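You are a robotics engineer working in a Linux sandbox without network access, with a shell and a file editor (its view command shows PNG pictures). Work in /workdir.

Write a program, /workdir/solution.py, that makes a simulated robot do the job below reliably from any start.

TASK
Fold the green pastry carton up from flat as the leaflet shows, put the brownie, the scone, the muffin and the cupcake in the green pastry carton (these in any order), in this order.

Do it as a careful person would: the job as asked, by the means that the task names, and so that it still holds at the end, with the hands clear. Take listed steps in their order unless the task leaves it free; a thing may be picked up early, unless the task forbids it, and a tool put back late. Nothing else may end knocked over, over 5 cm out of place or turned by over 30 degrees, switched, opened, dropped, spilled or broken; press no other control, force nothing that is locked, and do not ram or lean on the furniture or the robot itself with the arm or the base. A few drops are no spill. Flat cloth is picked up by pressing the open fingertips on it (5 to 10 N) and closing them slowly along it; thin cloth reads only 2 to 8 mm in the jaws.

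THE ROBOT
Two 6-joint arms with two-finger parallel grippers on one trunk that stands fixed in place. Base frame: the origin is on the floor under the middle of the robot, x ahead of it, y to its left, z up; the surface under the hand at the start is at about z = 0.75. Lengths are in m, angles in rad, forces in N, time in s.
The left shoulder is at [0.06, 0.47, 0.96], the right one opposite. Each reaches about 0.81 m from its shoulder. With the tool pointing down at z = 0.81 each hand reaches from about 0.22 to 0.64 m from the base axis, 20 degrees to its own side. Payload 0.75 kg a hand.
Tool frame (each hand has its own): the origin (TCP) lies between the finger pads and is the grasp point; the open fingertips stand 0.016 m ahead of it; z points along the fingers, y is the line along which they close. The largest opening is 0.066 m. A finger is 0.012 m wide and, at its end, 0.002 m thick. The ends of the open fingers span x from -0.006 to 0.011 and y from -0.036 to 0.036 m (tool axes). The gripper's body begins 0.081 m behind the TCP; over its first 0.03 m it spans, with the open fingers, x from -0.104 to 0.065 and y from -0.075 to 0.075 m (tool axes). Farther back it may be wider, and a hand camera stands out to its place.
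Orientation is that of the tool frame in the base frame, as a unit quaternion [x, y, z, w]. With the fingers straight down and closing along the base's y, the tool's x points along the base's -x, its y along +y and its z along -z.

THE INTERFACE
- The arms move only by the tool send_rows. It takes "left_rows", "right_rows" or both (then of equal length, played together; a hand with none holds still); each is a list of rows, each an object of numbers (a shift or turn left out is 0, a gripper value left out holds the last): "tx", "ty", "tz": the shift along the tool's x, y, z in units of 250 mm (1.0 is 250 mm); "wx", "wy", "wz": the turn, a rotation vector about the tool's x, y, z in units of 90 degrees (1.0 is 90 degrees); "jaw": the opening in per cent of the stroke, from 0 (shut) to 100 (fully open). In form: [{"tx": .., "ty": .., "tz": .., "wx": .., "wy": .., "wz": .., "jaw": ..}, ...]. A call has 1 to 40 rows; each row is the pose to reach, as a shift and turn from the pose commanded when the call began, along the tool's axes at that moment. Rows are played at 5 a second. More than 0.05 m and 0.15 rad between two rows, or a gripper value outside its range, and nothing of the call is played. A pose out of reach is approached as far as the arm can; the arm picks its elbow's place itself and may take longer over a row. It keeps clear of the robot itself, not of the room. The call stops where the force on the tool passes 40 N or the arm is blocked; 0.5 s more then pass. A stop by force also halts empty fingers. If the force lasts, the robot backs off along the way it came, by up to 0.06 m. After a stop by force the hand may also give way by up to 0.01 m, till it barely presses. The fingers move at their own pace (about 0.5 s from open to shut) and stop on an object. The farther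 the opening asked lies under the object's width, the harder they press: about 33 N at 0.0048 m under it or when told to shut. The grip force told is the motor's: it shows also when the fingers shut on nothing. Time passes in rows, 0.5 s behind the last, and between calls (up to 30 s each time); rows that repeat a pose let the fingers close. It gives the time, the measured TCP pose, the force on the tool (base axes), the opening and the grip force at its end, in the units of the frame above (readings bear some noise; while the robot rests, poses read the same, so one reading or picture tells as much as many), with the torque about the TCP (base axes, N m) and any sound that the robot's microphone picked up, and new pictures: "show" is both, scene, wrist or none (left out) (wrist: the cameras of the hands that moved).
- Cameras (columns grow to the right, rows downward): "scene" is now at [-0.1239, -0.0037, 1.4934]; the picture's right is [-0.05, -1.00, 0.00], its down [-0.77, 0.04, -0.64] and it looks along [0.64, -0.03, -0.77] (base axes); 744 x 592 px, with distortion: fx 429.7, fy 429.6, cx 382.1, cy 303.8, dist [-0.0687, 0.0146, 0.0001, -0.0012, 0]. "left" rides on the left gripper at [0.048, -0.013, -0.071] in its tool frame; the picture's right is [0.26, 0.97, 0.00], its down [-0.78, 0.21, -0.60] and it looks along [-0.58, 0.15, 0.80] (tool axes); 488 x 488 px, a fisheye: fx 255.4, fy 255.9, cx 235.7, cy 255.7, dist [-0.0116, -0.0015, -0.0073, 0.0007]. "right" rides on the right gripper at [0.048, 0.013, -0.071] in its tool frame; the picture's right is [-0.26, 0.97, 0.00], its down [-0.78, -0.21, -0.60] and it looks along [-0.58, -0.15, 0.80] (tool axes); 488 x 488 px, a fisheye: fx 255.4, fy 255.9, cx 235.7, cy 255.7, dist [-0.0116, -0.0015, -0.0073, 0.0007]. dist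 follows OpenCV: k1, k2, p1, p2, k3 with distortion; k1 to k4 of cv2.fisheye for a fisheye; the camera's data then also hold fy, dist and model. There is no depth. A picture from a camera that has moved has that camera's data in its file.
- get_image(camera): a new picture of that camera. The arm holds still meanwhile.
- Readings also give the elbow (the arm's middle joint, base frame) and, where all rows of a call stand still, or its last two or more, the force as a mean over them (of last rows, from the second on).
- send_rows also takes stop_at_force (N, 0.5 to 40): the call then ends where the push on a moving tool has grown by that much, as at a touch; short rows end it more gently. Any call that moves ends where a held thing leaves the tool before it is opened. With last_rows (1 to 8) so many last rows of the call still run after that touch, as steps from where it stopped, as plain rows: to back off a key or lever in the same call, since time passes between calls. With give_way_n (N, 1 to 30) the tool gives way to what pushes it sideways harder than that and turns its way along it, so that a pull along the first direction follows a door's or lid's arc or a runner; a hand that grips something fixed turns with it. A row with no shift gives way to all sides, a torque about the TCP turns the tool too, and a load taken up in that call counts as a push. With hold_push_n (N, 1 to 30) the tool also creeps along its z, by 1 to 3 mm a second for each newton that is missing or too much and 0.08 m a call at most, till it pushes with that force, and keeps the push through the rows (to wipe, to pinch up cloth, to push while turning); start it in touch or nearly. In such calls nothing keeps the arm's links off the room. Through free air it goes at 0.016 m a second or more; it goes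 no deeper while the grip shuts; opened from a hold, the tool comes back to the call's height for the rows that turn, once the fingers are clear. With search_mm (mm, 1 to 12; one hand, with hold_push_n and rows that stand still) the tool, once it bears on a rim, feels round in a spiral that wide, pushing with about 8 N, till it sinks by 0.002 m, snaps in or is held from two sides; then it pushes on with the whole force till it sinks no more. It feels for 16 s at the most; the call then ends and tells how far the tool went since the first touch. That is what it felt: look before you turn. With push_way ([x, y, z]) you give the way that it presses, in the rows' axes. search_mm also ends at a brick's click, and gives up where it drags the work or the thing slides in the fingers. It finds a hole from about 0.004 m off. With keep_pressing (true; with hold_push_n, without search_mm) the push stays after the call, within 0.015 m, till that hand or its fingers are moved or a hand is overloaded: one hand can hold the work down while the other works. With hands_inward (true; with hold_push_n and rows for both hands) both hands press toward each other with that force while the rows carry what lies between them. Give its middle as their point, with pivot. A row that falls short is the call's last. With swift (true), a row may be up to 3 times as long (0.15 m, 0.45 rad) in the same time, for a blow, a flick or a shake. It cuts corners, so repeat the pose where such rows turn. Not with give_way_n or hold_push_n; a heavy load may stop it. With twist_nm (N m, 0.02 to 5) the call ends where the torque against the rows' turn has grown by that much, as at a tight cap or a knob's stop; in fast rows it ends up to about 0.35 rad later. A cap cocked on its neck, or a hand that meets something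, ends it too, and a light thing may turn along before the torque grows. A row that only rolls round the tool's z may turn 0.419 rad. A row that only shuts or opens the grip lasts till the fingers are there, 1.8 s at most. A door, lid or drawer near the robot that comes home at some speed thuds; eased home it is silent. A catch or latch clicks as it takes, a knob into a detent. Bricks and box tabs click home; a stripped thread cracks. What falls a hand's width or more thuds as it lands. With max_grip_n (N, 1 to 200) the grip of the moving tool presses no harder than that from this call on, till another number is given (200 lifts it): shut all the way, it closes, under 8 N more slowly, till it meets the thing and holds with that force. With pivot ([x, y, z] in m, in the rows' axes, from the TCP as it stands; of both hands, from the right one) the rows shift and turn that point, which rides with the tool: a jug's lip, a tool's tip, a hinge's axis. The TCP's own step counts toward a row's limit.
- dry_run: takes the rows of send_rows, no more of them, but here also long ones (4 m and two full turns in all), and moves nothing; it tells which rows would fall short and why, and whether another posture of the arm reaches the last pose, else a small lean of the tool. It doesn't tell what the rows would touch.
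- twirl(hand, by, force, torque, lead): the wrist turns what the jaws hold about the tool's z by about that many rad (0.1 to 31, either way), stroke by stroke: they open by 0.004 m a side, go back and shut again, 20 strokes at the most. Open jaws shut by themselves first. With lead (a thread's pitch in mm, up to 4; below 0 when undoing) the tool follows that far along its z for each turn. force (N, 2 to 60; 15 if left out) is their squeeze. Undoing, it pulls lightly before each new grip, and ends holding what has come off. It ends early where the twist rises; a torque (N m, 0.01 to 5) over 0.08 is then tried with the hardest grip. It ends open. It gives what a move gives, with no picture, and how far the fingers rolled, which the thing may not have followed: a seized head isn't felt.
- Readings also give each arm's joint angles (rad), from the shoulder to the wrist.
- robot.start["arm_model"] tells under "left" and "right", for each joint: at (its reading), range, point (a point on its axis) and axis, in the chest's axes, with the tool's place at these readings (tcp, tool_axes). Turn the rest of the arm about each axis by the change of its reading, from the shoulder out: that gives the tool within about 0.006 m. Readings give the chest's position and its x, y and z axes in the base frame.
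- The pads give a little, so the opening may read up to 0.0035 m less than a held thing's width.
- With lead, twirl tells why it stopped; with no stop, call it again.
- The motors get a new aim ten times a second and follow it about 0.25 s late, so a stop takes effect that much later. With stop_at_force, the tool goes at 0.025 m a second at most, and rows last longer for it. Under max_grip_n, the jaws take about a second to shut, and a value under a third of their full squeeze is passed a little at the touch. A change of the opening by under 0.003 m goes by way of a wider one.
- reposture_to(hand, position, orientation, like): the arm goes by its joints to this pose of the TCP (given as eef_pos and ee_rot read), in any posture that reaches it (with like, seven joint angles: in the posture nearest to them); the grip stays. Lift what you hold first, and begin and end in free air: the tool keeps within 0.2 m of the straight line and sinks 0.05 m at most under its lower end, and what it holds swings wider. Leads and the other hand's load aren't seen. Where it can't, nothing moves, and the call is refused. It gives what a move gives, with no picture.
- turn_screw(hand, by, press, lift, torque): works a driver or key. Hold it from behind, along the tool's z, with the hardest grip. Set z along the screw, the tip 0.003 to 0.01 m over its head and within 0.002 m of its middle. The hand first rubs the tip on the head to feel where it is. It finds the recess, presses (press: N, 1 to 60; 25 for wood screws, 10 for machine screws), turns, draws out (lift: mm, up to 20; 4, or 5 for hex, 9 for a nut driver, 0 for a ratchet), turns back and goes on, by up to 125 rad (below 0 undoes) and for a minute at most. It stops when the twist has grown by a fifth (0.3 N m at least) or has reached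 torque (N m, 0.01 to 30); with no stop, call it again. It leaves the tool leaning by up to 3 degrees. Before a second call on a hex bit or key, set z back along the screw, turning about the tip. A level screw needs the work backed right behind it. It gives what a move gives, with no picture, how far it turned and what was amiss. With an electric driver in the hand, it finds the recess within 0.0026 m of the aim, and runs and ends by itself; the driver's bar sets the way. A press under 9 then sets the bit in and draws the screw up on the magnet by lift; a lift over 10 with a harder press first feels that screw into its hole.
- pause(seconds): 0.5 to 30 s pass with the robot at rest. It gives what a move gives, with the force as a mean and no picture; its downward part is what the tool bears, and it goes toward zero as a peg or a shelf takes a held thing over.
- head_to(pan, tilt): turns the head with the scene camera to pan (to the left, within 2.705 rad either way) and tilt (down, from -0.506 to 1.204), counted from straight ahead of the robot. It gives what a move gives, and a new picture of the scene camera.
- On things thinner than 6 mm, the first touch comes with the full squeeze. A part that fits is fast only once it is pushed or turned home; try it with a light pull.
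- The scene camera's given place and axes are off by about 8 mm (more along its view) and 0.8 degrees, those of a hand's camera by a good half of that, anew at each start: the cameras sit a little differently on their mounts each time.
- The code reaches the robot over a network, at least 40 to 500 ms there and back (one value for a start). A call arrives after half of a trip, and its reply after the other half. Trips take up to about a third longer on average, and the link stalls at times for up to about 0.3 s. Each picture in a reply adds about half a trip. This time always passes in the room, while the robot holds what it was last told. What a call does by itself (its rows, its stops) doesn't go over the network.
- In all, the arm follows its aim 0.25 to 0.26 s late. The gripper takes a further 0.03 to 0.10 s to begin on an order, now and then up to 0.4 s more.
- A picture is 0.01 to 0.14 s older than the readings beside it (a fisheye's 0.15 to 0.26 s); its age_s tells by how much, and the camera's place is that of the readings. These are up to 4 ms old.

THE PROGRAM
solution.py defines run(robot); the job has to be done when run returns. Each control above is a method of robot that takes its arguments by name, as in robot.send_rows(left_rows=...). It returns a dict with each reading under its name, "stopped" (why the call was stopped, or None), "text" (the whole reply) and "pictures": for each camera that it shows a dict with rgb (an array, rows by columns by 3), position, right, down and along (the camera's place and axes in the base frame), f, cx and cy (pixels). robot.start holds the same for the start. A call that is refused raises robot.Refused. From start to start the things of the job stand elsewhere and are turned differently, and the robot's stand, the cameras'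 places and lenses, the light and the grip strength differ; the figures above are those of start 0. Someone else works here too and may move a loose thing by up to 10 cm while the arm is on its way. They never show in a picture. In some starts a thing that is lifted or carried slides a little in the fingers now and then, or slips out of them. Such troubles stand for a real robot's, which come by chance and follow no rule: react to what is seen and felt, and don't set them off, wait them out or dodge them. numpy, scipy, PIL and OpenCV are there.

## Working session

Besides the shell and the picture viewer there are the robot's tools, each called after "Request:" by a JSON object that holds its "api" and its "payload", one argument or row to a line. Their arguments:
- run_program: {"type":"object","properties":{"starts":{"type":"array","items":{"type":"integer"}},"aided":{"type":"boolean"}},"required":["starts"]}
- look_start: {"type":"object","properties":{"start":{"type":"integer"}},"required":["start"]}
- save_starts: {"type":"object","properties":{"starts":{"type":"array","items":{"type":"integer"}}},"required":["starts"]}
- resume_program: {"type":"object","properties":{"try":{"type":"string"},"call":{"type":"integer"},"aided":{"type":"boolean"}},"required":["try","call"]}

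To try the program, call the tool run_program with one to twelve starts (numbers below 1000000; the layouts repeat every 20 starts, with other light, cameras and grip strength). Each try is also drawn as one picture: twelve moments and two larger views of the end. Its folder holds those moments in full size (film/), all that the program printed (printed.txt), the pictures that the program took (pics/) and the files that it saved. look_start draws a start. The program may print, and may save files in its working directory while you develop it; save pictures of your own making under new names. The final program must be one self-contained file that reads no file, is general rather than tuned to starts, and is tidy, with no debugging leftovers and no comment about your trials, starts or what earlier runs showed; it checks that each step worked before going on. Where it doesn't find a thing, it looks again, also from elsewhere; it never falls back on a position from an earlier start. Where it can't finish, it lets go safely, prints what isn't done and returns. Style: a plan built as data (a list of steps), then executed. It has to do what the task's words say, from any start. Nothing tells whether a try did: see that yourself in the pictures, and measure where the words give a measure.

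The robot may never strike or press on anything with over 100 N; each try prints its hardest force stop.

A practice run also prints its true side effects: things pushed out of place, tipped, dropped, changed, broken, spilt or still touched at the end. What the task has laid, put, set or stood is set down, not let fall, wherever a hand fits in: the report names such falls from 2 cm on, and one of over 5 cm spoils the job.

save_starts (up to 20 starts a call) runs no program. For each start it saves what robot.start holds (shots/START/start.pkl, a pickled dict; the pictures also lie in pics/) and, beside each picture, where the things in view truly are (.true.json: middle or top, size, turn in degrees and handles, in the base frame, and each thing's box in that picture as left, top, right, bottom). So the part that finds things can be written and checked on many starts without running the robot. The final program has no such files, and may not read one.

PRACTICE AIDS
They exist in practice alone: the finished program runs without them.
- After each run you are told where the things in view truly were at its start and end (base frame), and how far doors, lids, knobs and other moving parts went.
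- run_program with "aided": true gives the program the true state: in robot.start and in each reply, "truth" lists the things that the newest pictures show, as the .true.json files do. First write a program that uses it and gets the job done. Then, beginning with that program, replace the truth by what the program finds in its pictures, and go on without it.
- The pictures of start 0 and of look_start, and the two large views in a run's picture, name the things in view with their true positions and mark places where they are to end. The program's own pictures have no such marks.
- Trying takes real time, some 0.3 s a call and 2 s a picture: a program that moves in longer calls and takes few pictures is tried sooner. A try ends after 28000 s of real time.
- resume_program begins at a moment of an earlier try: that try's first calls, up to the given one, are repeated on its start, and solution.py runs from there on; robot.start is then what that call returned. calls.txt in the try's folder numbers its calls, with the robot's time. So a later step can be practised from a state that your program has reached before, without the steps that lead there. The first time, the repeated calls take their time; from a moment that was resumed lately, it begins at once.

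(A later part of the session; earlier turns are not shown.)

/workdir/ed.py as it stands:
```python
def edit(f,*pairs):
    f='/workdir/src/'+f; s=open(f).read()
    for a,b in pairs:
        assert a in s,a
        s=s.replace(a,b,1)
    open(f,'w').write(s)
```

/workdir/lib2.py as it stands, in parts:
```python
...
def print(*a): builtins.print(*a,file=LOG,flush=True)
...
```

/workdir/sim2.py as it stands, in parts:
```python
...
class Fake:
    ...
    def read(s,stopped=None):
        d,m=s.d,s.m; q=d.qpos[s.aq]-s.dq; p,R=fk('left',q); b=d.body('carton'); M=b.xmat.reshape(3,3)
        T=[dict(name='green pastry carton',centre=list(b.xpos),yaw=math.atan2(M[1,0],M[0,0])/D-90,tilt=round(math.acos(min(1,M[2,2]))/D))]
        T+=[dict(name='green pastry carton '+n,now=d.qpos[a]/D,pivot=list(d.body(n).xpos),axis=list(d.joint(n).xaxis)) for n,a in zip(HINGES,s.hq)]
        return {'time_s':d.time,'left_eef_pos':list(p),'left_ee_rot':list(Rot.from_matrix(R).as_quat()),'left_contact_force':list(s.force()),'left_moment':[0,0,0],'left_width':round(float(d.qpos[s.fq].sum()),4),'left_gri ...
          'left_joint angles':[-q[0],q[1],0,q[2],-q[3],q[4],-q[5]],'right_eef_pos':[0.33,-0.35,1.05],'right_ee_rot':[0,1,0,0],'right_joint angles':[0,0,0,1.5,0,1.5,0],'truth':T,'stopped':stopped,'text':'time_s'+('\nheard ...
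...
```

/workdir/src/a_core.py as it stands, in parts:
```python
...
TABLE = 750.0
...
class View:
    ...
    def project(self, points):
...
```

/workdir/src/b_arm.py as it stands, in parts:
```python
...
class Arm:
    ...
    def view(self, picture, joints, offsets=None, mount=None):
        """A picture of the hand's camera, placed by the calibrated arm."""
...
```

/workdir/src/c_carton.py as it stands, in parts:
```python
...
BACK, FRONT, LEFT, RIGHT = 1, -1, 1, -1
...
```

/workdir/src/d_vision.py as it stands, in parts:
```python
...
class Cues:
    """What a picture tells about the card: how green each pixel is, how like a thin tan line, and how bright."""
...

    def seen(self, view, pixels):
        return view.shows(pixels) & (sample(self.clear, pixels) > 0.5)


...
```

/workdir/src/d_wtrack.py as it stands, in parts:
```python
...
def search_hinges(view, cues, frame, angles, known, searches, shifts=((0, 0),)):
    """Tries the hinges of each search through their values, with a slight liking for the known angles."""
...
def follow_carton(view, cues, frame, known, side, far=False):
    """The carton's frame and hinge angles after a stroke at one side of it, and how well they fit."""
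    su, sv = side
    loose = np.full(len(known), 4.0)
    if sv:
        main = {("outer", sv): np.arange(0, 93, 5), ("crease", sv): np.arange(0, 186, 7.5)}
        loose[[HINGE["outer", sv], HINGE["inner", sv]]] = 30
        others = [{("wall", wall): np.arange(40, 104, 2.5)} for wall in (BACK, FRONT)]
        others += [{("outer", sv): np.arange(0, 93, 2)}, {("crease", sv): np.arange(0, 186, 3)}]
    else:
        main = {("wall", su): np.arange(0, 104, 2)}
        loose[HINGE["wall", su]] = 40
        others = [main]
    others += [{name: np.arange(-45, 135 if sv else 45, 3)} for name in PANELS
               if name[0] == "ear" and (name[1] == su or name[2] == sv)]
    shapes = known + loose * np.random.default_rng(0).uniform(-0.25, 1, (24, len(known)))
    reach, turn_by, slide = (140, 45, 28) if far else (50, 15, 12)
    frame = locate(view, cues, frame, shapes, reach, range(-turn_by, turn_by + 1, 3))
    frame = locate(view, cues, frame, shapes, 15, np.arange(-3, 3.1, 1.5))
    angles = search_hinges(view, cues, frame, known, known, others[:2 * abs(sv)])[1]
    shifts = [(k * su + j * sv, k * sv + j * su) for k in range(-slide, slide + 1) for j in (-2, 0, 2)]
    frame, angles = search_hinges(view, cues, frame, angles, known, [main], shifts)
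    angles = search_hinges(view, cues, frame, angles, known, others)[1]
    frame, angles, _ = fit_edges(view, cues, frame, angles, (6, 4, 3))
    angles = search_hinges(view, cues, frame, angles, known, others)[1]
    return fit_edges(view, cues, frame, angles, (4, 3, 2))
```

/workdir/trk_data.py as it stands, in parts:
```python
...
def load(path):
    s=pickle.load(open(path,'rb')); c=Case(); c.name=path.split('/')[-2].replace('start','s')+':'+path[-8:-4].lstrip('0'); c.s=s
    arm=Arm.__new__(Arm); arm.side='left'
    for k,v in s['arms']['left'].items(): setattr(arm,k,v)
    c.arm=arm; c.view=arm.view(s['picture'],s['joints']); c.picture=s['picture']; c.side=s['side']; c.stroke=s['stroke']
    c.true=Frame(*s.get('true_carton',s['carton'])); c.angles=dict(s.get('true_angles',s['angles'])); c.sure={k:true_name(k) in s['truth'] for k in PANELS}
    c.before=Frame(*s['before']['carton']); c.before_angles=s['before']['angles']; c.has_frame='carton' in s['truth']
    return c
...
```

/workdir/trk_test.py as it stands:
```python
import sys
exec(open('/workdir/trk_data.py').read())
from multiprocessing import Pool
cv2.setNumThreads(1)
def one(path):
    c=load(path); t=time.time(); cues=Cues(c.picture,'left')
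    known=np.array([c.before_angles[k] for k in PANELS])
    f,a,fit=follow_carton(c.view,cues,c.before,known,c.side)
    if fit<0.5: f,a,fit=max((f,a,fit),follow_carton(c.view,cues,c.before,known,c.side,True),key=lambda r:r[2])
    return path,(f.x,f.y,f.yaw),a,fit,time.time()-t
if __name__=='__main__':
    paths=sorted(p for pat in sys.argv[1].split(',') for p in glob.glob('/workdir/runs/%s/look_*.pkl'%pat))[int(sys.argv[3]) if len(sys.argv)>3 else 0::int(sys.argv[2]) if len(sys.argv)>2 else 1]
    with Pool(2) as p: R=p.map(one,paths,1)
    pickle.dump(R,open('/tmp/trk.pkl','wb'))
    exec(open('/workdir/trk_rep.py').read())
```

View /workdir/v/b.png

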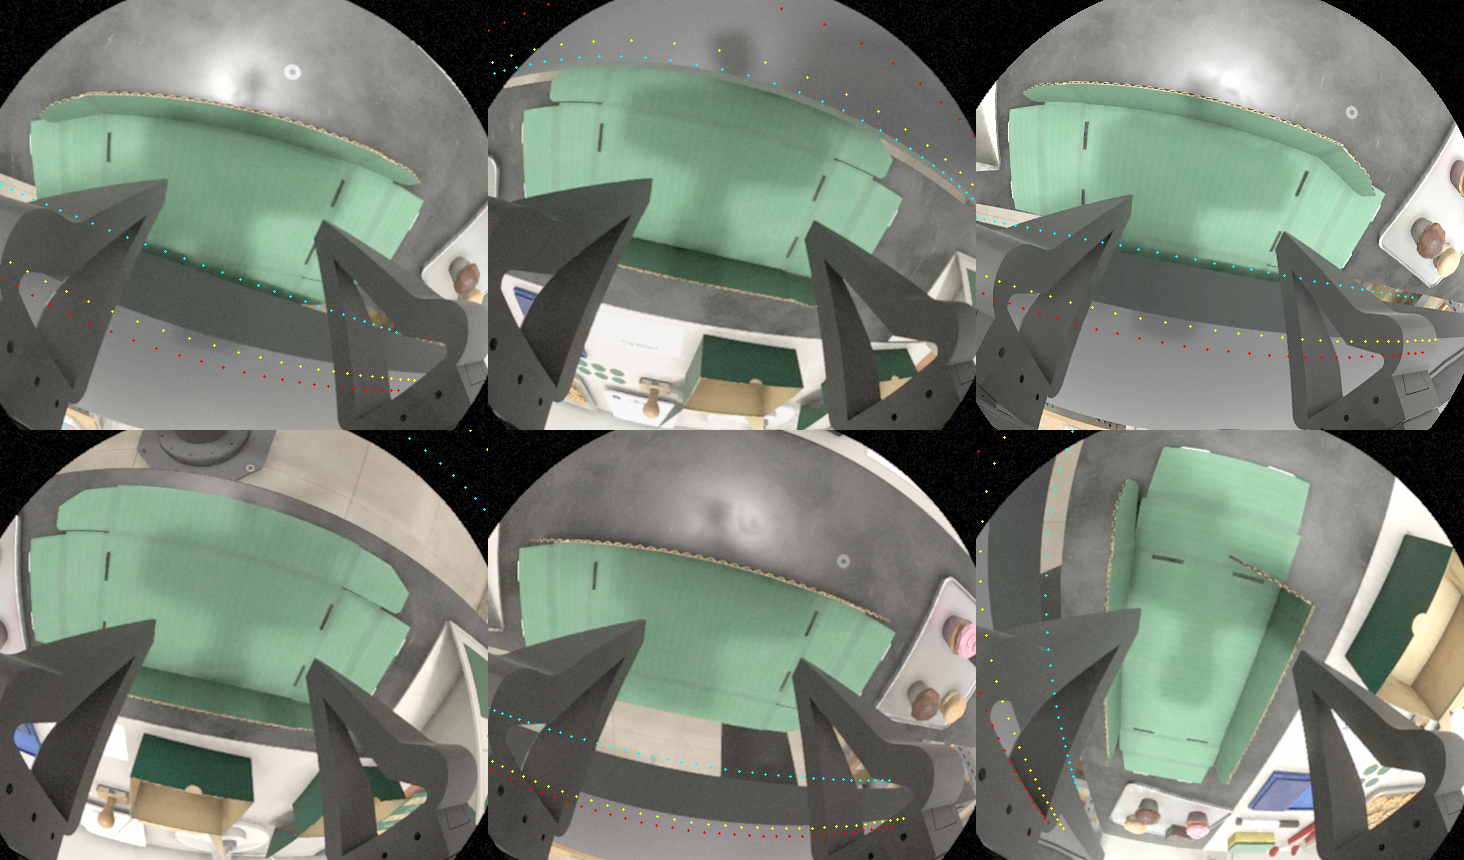

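```bash
cd /workdir; python3 - <<'P'
from ed import edit
edit('d_vision.py',
("""    def seen(self, view, pixels):
""","""    def hide_front(self, view, front):
        \"\"\"Leaves out the table nearer than x = front, where the robot's own stand hides it.\"\"\"
        line = [(x, y, TABLE) for x, way in ((front, 1), (front - 150, -1)) for y in range(-600, 901, 30)[::way]]
        cv2.fillPoly(self.clear, [np.round(view.project(line)).astype(np.int32)], 0)
        return self

    def seen(self, view, pixels):
"""))
s=open('trk_test.py').read()
s=s.replace("cues=Cues(c.picture,'left')","near=c.s['room'][3] if len(c.s['room'])>3 else {'s0':9,'s2':-12}.get(c.name[4:].split(':')[0],-6); cues=Cues(c.picture,'left').hide_front(c.view,186+near)")
open('trk_test.py','w').write(s)
P
mkdir -p old/bad; mv runs/046_start8/look_01[0-3]*.pkl old/bad/
export OMP_NUM_THREADS=1 OPENBLAS_NUM_THREADS=1; timeout 580 python3 trk_test.py '04*,05*' 1
```

```text
047_s0:73 (1, 0) fit 0.58 {} Lever(61,0 az0 gap25 a29 r
047_s0:309 (0, -1) fit 0.72 {'outer': -4.8} Lever(0,-148 az-90 gap29 a
047_s0:378 (0, -1) fit 0.79 {'outer': -4.9} RollOver
047_s8:70 (1, 0) fit 0.59 {} Lever(61,0 az0 gap24 a26 r
047_s8:120 (-1, 0) fit 0.87 {'wall-1': -5.3} Lever(61,0 az0 gap45 a83 r
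047_s8:171 (-1, 0) fit 0.73 {'ear-1-1': 12.4} Lever(-61,0 az180 gap43 a6
047_s8:326 (0, -1) fit 0.67 {'v': -3.8, 'ear+1-1e': 13.8, 'ear-1-1e': 14.8, 'outer': 5.7} Lever(0,-101 az-90 gap21 a
047_s8:360 (0, -1) fit 0.75 {'ear+1-1e': 13.1, 'ear-1-1e': 13.6} RollOver
047_s8:368 (0, -1) fit 0.74 {'ear+1-1e': 9.4, 'ear-1-1e': 10.0} RollOver
053_s0:325 (0, -1) fit 0.77 {'v': -2.8, 'ear+1-1e': 13.9, 'ear-1-1e': 10.3} Lever(0,-101 az-90 gap20 a
053_s0:332 (0, -1) fit 0.72 {'ear+1-1e': 14.3, 'ear-1-1e': 12.4} Lever(0,-101 az-90 gap30 a
053_s0:337 (0, -1) fit 0.75 {'ear+1-1e': 7.1, 'ear-1-1e': 10.5} Carry(327,222,0 1)
054_s0:368 (0, -1) fit 0.71 {'crease': -8.8} RollOver
055_s0:373 (0, -1) fit 0.71 {'crease': -8.9} Press
059_s0:340 (0, -1) fit 0.67 {'ear-1-1e': -7.3} Lever(0,-101 az-90 gap32 a
059_s0:341 (0, 1) fit 0.77 {'v': -2.8} Lever(0,-101 az-90 gap32 a
059_s0:398 (0, 1) fit 0.51 {} Lever(0,101 az90 gap20 a24
059_s0:406 (0, 1) fit 0.68 {'v': -2.7, 'crease': 9.7} Lever(0,101 az90 gap32 a54
059_s0:418 (0, 1) fit 0.51 {'u': -7.7, 'wall+1e': -10.4, 'wall-1e': 10.4} Lever(61,0 az0 gap22 a69 r
059_s0:438 (0, 1) fit 0.79 {'crease': -9.1} RollOver
059_s0:461 (0, -1) fit 0.99 {'crease': -9.2} RollOver
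253 cases 21 flagged; time 1.2 fit [0.51 0.66 0.77]
u -0.3~0.5 | v -0.5~0.6 | yaw 0.1~0.1 | wall 0.1~1.2 | ear 0.7~0.9 | walle -0.3~0.4 | eare 0.3~0.6 | outer 0.5~2.0 | crease -1.2~2.6
```

```bash
cd /workdir; python3 - <<'P'
from ed import edit
edit('d_wtrack.py',
("""    angles = search_hinges(view, cues, frame, known, known, others[:2 * abs(sv)])[1]
    shifts = [(k * su + j * sv, k * sv + j * su) for k in range(-slide, slide + 1) for j in (-2, 0, 2)]
""","""    angles = known
    if sv:
        walls = {("wall", wall): np.arange(62, 99, 4) for wall in (BACK, FRONT)}
        frame, angles = search_hinges(view, cues, frame, known, known, [walls], [(k, 0) for k in range(-8, 9)])
    shifts = [(k * su + j * sv, k * sv + j * su) for k in range(-slide, slide + 1) for j in (-2, 0, 2)]
"""))
P
export OMP_NUM_THREADS=1 OPENBLAS_NUM_THREADS=1; (timeout 580 python3 trk_test.py '053*,059*' 1 > /tmp/o1 2>&1 &) ; ls shots/0 shots/0/pics; python3 - <<'P'
import json,glob,numpy as np
for s in range(20):
    T={}
    for f in glob.glob('/workdir/shots/%d/pics/*.true.json'%s):
        d=json.load(open(f)); 
        for t in (d if isinstance(d,list) else d.get('things',d)): T[t['name']]=t
    if s==0: print(T['brownie'],T['cupcake'],T['steel platter'])
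    g=lambda n:'%s(%.0f,%.0f%s)'%(n[:2],T[n]['centre'][0]*1e3,T[n]['centre'][1]*1e3,',%.0f'%(T[n]['yaw']+90) if n in('brownie','steel platter') else '') if n in T else n[:2]+'?'
    print(s,*[g(n) for n in ('steel platter','brownie','scone','muffin','cupcake')])
P
sleep 25; cat /tmp/o1
```

```text
shots/0:
pics
start.pkl

shots/0/pics:
000_left.json
000_left.png
000_left.true.json
000_right.json
000_right.png
000_right.true.json
000_scene.json
000_scene.png
000_scene.true.json
{'name': 'brownie', 'centre': [0.363, -0.296, 0.767], 'size': [0.044, 0.044, 0.026], 'yaw': -105.0, 'tilt': 0, 'foot_top_z': [0.754, 0.78], 'box': [32, 129, 67, 172]} {'name': 'cupcake', 'centre': [0.386, -0.209, 0.78], 'size': [0.043, 0.042, 0.051], 'yaw': -100.0, 'tilt': 0, 'foot_top_z': [0.754, 0.805], 'box': [71, 152, 103, 186]} {'name': 'steel platter', 'centre': [0.331, -0.242, 0.755], 'size': [0.19, 0.19, 0.01], 'yaw': -105.0, 'tilt': 0, 'foot_top_z': [0.75, 0.76], 'box': [12, 37, 157, 200]}
0 st(331,-242,-15) br(363,-296,-15) sc(276,-274) mu(299,-187) cu(386,-209)
1 st(434,-145,8) br(484,-183,8) sc(395,-195) mu(383,-106) cu(472,-94)
2 st(318,-153,-12) br(352,-206,-12) sc(264,-187) mu(284,-99) cu(372,-118)
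3 st(329,-27,14) br(384,-59,14) sc(297,-82) mu(274,5) cu(361,28)
4 st(332,-125,8) br(382,-163,8) sc(293,-176) mu(281,-87) cu(370,-74)
5 st(386,-200,9) br(438,-238,9) sc(349,-252) mu(335,-163) cu(424,-149)
6 st(333,-121,9) br(385,-158,9) sc(296,-173) mu(281,-84) cu(370,-70)
7 st(386,-109,-11) br(422,-161,-11) sc(334,-145) mu(350,-56) cu(439,-73)
8 st(413,-109,2) br(459,-153,2) sc(369,-155) mu(366,-65) cu(456,-63)
9 st(336,-242,-9) br(373,-294,-9) sc(284,-280) mu(298,-191) cu(387,-205)
10 st(429,-179,-9) br(466,-230,-9) sc(377,-216) mu(392,-127) cu(480,-142)
11 st(337,-60,-2) br(380,-107,-2) sc(290,-103) mu(294,-13) cu(384,-17)
12 st(383,-189,11) br(436,-225,11) sc(347,-241) mu(331,-153) cu(419,-136)
13 st(329,-143,81) br(380,-105,81) sc(366,-194) mu(277,-180) cu(291,-91)
14 st(420,-201,-81) br(382,-252,-81) sc(368,-163) mu(457,-149) cu(471,-238)
15 st(424,-137,14) br(479,-170,14) sc(391,-192) mu(370,-104) cu(457,-83)
16 st? br(376,-239,8) sc(287,-251) mu(274,-162) cu(363,-150)
17 st(386,-95,-1) br(430,-140,-1) sc(340,-139) mu(341,-49) cu(431,-50)
18 st(413,-127,-1) br(457,-173,-1) sc(367,-171) mu(369,-81) cu(459,-83)
19 st(388,-207,-1) br(432,-253,-1) sc(342,-251) mu(344,-161) cu(434,-163)
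053_s0:325 (0, -1) fit 0.76 {'v': -2.8, 'ear+1-1e': 13.9, 'ear-1-1e': 10.2} Lever(0,-101 az-90 gap20 a
053_s0:332 (0, -1) fit 0.72 {'ear+1-1e': 14.3, 'ear-1-1e': 12.4} Lever(0,-101 az-90 gap30 a
053_s0:337 (0, -1) fit 0.75 {'ear+1-1e': 7.1, 'ear-1-1e': 10.5} Carry(327,222,0 1)
059_s0:340 (0, -1) fit 0.67 {'ear-1-1e': -7.3} Lever(0,-101 az-90 gap32 a
059_s0:341 (0, 1) fit 0.77 {'v': -2.8} Lever(0,-101 az-90 gap32 a
059_s0:398 (0, 1) fit 0.50 {'crease': 7.3} Lever(0,101 az90 gap20 a24
059_s0:406 (0, 1) fit 0.68 {'v': -2.7, 'crease': 9.4} Lever(0,101 az90 gap32 a54
059_s0:438 (0, 1) fit 0.80 {'crease': -9.1} RollOver
059_s0:461 (0, -1) fit 0.99 {'crease': -9.2} RollOver
22 cases 9 flagged; time 1.9 fit [0.5  0.66 0.74]
u -0.2~0.4 | v -1.8~1.0 | yaw 0.1~0.1 | walle -0.3~0.4 | eare -0.0~1.3 | outer 0.0~1.9 | crease -0.7~2.2
```

```bash
cd /workdir; ls; ls src; wc src/*.py; cat src/g_job.py
```

```text
b.sh
build.sh
cal44.pkl
ed.py
f.sh
fake.py
fit12.pkl
g.sh
geo.py
kin.py
l.sh
lib.py
lib1.py
lib2.py
lib3.py
lib4.py
lib5.py
lib6.py
lib6_latch.py
log.txt
mod.py
mont.py
old
pics
res.sh
runs
s.sh
shots
sim.py
sim2.py
solution.py
src
start0
t1.py
t2.py
t3.py
t4.py
t5.py
trk_data.py
trk_rep.py
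trk_show.py
trk_test.py
v
vis0.py
a_core.py
b_arm.py
c_carton.py
d_vision.py
d_wtrack.py
dev.py
e_room.py
f_strokes.py
g_job.py
x1.py
x2.py
x3.py
xr.py
  181   913  6435 src/a_core.py
  190  1055  8772 src/b_arm.py
   61   415  2878 src/c_carton.py
  166  1205  9152 src/d_vision.py
  216  1526 12550 src/d_wtrack.py
  108   867  7188 src/dev.py
   90   703  4908 src/e_room.py
  432  2672 20597 src/f_strokes.py
  290  1552 12703 src/g_job.py
   17   185  1347 src/x1.py
    9   124   735 src/x2.py
    1     4    37 src/x3.py
    3     5 10676 src/xr.py
 1764 11226 97978 total


# ------------------------------------------------------------------ the job

BASE = Frame()
PARKED = {side: Way(vec(330, 520 * sign, 300 if side == "left" else 260), DOWN) for side, sign in SIDE.items()}
CAMERA_SEAT, CAMERA_LOOK = vec(45, -13, -87), vec(-0.32, 0.08, 0.89)
# Turn of the tool, direction and size of its lean, and the camera's distance.
CALIBRATION_VIEWS = ((0, 0, 0, 230), (0, 0, -20, 210), (-60, 90, 25, 220), (-120, 0, 0, 210), (-90, 0, 25, 200),
                     (-90, 90, -25, 210), (-155, 0, 0, 220), (0, 90, 20, 190), (60, 0, -10, 210), (0, 0, 0, 180))


class Unfinished(Exception):
    """A step of the plan cannot be done."""


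class Job:
    """The robot, and what it knows of the table and the carton."""

    def __init__(self, robot):
        self.robot = robot
        self.arms = {side: Arm(robot, side) for side in SIDE}
        self.arm = self.arms["left"]
        self.carton, self.angles, self.room = None, dict.fromkeys(PANELS, 0.0), None
        self.viewed, self.latched = None, set()

    def park(self, side):
        self.arms[side].reposture(BASE, PARKED[side])

    def find_flat(self):
        """The blank in a picture of the scene camera, with the arms out of the way."""
        for side in ("right", "left"):
            self.park(side)
        for pan, tilt in ((0.0, 0.7), (0.35, 0.8), (-0.2, 0.9)):
            picture = self.robot.head_to(pan=pan, tilt=tilt)["pictures"]["scene"]
            view, cues = View(picture), Cues(picture)
            blank, score = find_blank(view, cues, Frame(380, 200), (160, 240), range(-60, 61, 3))
            if score > 0.55:
                return view, cues, blank
        raise Unfinished("the flat carton is not to be seen")

    def calibrate_left(self):
        """Looks at the flat blank from many sides, which tells where the fingertips truly are."""
        arm, sightings = self.arm, []
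        for yaw, azimuth, lean, distance in CALIBRATION_VIEWS:
            axes = turn(np.cross(heading(azimuth), UP), lean) @ turn(UP, yaw) @ DOWN
            place = -axes @ (CAMERA_LOOK / np.linalg.norm(CAMERA_LOOK) * distance + CAMERA_SEAT)
            frame = Frame(self.carton.x, self.carton.y)
            way = self.room.fit_in(frame, Way(vec(*place[:2], max(place[2], 104)), axes, STROKE))
            try:
                arm.hurry(frame, way, hold=2, show="wrist")
            except Halt:
                continue
            picture = arm.reply["pictures"]["left"]
            cues, view = Cues(picture, "left"), arm.view(picture, arm.joints)
            for reach, turns in ((60, 12), (140, 36)):
                blank, score = find_blank(view, cues, self.carton, (reach, reach), range(-turns, turns + 1, 3))
                placed, fitted = place_camera(view, cues, blank)
                if fitted > 0.5:
                    sightings.append(Sighting(picture, arm.joints, blank.from_base(placed.place), blank.axes.T @ placed.axes))
                    self.carton = calibrate(arm, sightings, blank)[0]
                    break
        if len(sightings) < 5:
            raise Unfinished("the hand's camera does not see the flat carton well")

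    def look(self, su, sv):
        """Looks down on one side of the carton and brings what is known of it up to date."""
        if self.viewed == (su, sv):
            return
        facing = {(BACK, 0): -180, (FRONT, 0): 0, (0, LEFT): -90, (0, RIGHT): 90}[su, sv]
        for share in (1, 0.9, 0.8, 0.7, 0.5):
            axes = turn(UP, facing * share) @ DOWN
            way = self.room.fit_in(self.carton, Way(vec(85 * su, 130 * sv, 200) - axes @ CAMERA_SEAT, axes, STROKE))
            joints = self.arm.joints_for(self.carton, way)
            if joints is not None and -0.6 < joints[5] * np.sign(-facing) < 2.8:
                break
        self.arm.hurry(self.carton, way, hold=2, show="wrist", grip=FULL_GRIP)
        self.measure(self.arm.reply["pictures"]["left"], su, sv)
        self.viewed = su, sv

    def card(self):
        return [panel_corners(list(self.angles.values()))]

    def slack(self, stroke, frame=None):
        return self.room.slack(frame or self.carton, stroke.envelope(), (0, 0))[0]

    def perform(self, stroke):
        """Returns whether the stroke ran to its end."""
        self.viewed = None
        stop = stroke.perform(self.arm, self.carton)
        if stop and "robot's body" in stop:
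            self.room.near += 8
        return not stop

    def make_room(self, strokes, insist):
        """Returns the stroke that has the most room, or slides the carton to where one has and returns None."""
        strokes = strokes + [replace(stroke, pitch=pitch) for stroke in strokes for pitch in (14, -14)
                             if isinstance(stroke, Lever) and stroke.roll_to > 25]
        best = max(strokes, key=lambda stroke: min(self.slack(stroke), 25) - 0.9 * abs(getattr(stroke, "pitch", 0)))
        walls = [su for su in (FRONT, BACK) if self.angles["wall", su] > 44]
        on_table = self.carton.x - 80 > self.room.back - Room.DEPTH
        if self.slack(best) > (-8 if insist else 2) and (insist or on_table and (not walls or abs(self.carton.yaw) < 12)):
            return best
        frame = Frame(self.carton.x, self.carton.y, 0 if walls else self.carton.yaw)
        options = [self.room.best_shift(frame, stroke.envelope(), 30, self.card()) for stroke in strokes]
        shift, slack = max(options, key=lambda option: min(option[1], 12) - 0.05 * np.linalg.norm(option[0]))
        if np.linalg.norm(shift) < 6 and abs(frame.yaw - self.carton.yaw) < 4:
            return best
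        self.slide(Frame(frame.x + shift[0], frame.y + shift[1], frame.yaw))
        return None

    def slide(self, target):
        """Moves the carton by a wall that stands, or else by its floor."""
        carries = [Carry(target, su, self.angles["wall", su]) for su in (FRONT, BACK) if self.angles["wall", su] > 44]
        carries = [(min(self.slack(carry), self.slack(carry, target), 10), carry) for carry in carries]
        slack, stroke = max(carries, key=lambda pair: pair[0], default=(-100, None))
        if slack < -8:
            target = Frame(target.x, target.y, self.carton.yaw)
            stroke = Drag(target)
        if self.perform(stroke):
            self.carton = target


# ------------------------------------------------------------------- steps

NAMES = {(BACK, 0): "back", (FRONT, 0): "front", (0, LEFT): "left", (0, RIGHT): "right"}


class Survey:
    text = "find the flat carton"

    def carry_out(self, job):
        view, cues, seen = job.find_flat()
        job.carton, job.room = seen, find_room(view, cues, seen)
        job.calibrate_left()
        if np.linalg.norm(job.carton.origin - seen.origin) > 35:
            view, cues, seen = job.find_flat()
        room, (dx, dy, _) = find_room(view, cues, seen), job.carton.origin - seen.origin
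        way = Way(vec(0, 0, 50), DOWN)
        read = chain("left", job.arm.joints_for(job.carton, way))
        job.room = Room(room.back + dx, room.left + dy, room.right + dy, job.carton.x - (read[0] + read[1] @ TIP)[0])


class Fold:
    """Looks, and strokes again, until a flap stands as it should."""

    tries = 10

    def carry_out(self, job):
        slides = tries = 0
        while True:
            job.look(*self.side)
            if self.done(job.angles, job, tries):
                return
            if tries == self.tries or slides > 4:
                raise Unfinished("the flap does not stay up")
            stroke = job.make_room(self.strokes(job.angles, tries), insist=slides > 2)
            if stroke is None:
                slides += 1
            else:
                self.perform(job, stroke)
                slides, tries = 0, tries + 1

    def perform(self, job, stroke):
        job.perform(stroke)


class RaiseWall(Fold):
    """A flat wall is first lifted by one of its ears, whose crease is the weaker."""

    tries = 14

    def __init__(self, su):
        self.su, self.side, self.text = su, (su, 0), f"raise the {NAMES[su, 0]} wall"

    def done(self, angles, job, tries):
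        return angles["wall", self.su] > 84

    def strokes(self, angles, tries):
        su, azimuth, wall = self.su, 90 - 90 * self.su, angles["wall", self.su]
        gap = min(45, 62 - WALL * cos(wall))
        if 11 <= wall < 31:
            return [Lever((su * WALL_HINGE, 0), azimuth, gap, WALL, wall, 37, push=16, spare=3.5, chunk=12)]
        if wall >= 31:
            fold_to = np.interp(gap, (20, 30, 35, 40, 43), (122, 140, 150, 156, 162)) + 0.3 * max(0, wall - 74)
            return [Lever((su * WALL_HINGE, 0), azimuth, gap, WALL, wall, 34, fold_to, push=17, spare=3.5, chunk=11)]
        ears = {sv: angles["ear", su, sv] for sv in (LEFT, RIGHT)}
        highest = max(ears.values())
        if wall < 5 and highest < min(27, 11 + 3.5 * tries):
            return [Lever((su * 77, sv * EAR_HINGE), 90 * sv, 5, 57, max(ear, 0), 40, grip=5, chunk=18, hover=40)
                    for sv, ear in ears.items() if ear > highest - 5 or tries % 4 == 3]
        return [Lever((su * WALL_HINGE, sv * (EAR_HINGE + 23 * cos(ear))), azimuth, 21, math.hypot(39, 21 * sin(ear)),
                      atan2(21 * sin(ear), 39) + wall, 35, push=18, grip=7, hover=45, chunk=14)
                for sv, ear in ears.items() if ear > highest - 3]


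class FoldEar(Fold):
    tries = 4

    def __init__(self, su, sv):
        self.su, self.sv, self.side = su, sv, (0, sv)
        self.text = f"fold in the {NAMES[0, sv]} {NAMES[su, 0]} ear"

    def done(self, angles, job, tries):
        return angles["ear", self.su, self.sv] > (68 if tries < 3 else 60)

    def strokes(self, angles, tries):
        return [EarSweep(self.su, self.sv)]


def crease_of(angles, sv):
    return angles["top", sv] + angles["inner", sv]


class CreaseInner(Fold):
    def __init__(self, sv):
        self.sv, self.side, self.text = sv, (0, sv), f"crease the {NAMES[0, sv]} inner wall"

    def done(self, angles, job, tries):
        return crease_of(angles, self.sv) > (78 if tries < 7 else 65)

    def strokes(self, angles, tries):
        sv, crease = self.sv, crease_of(angles, self.sv)
        hinge = (0, sv * (OUTER_HINGE + OUTER + TOP))
        if crease < 12:
            return [Lever(hinge, 90 * sv, 21, INNER, crease, 36, grip=5, chunk=16, hover=45)]
        if crease < 34:
            return [Lever(hinge, 90 * sv, 21, 42, crease, 26, 80, push=17, grip=5, spare=6)]
        return [Knuckle(hinge, 90 * sv, 27, 42, crease, 18, push=17, spare=5)]


class RaiseOuter(Fold):
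    def __init__(self, sv):
        self.sv, self.side, self.text = sv, (0, sv), f"raise the {NAMES[0, sv]} end wall"

    def done(self, angles, job, tries):
        return angles["outer", self.sv] > (56 if tries < 4 else 47)

    def strokes(self, angles, tries):
        sv, outer = self.sv, angles["outer", self.sv]
        hinge, length = (0, sv * OUTER_HINGE), 45
        if outer < 17:
            return [Lever(hinge, 90 * sv, 10, length, outer, 46, grip=7, spare=9, hover=60)]
        gap = min(32, 61 - length * cos(outer))
        return [Lever(hinge, 90 * sv, gap, length, outer, 42, 118, grip=7, hover=60, chunk=11)]


class StandWall(Fold):
    """Folding an ear leaves its wall leaning outward, and the ear too far from the middle."""

    tries = 3

    def __init__(self, su, sv):
        self.su, self.side, self.text = su, (0, sv), f"stand the {NAMES[su, 0]} wall upright"

    def done(self, angles, job, tries):
        return angles["wall", self.su] > (85 if tries < 2 else 78)

    def strokes(self, angles, tries):
        su = self.su
        return [Lever((su * WALL_HINGE, 0), 90 - 90 * su, 22, WALL, angles["wall", su], 6, 91 + 8 * tries, push=11, spare=8)]


class RollEnd(Fold):
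    tries = 4

    def __init__(self, sv):
        self.sv, self.side, self.text = sv, (0, sv), f"roll the {NAMES[0, sv]} end over and lock it"

    def done(self, angles, job, tries):
        return self.sv in job.latched and crease_of(angles, self.sv) > 165

    def strokes(self, angles, tries):
        if crease_of(angles, self.sv) > 165:
            return [Press(self.sv)]
        return [RollOver(self.sv, angles["outer", self.sv], crease_of(angles, self.sv))]

    def perform(self, job, stroke):
        job.perform(stroke)
        if "click" in job.arm.heard:
            job.latched.add(self.sv)


PLAN = [
    Survey(),
    RaiseWall(BACK), RaiseWall(FRONT),
    FoldEar(BACK, LEFT), FoldEar(FRONT, LEFT), FoldEar(BACK, RIGHT), FoldEar(FRONT, RIGHT),
    CreaseInner(RIGHT), RaiseOuter(RIGHT), CreaseInner(LEFT), RaiseOuter(LEFT),
    StandWall(BACK, LEFT), StandWall(FRONT, LEFT), RollEnd(LEFT), RollEnd(RIGHT),
]
```

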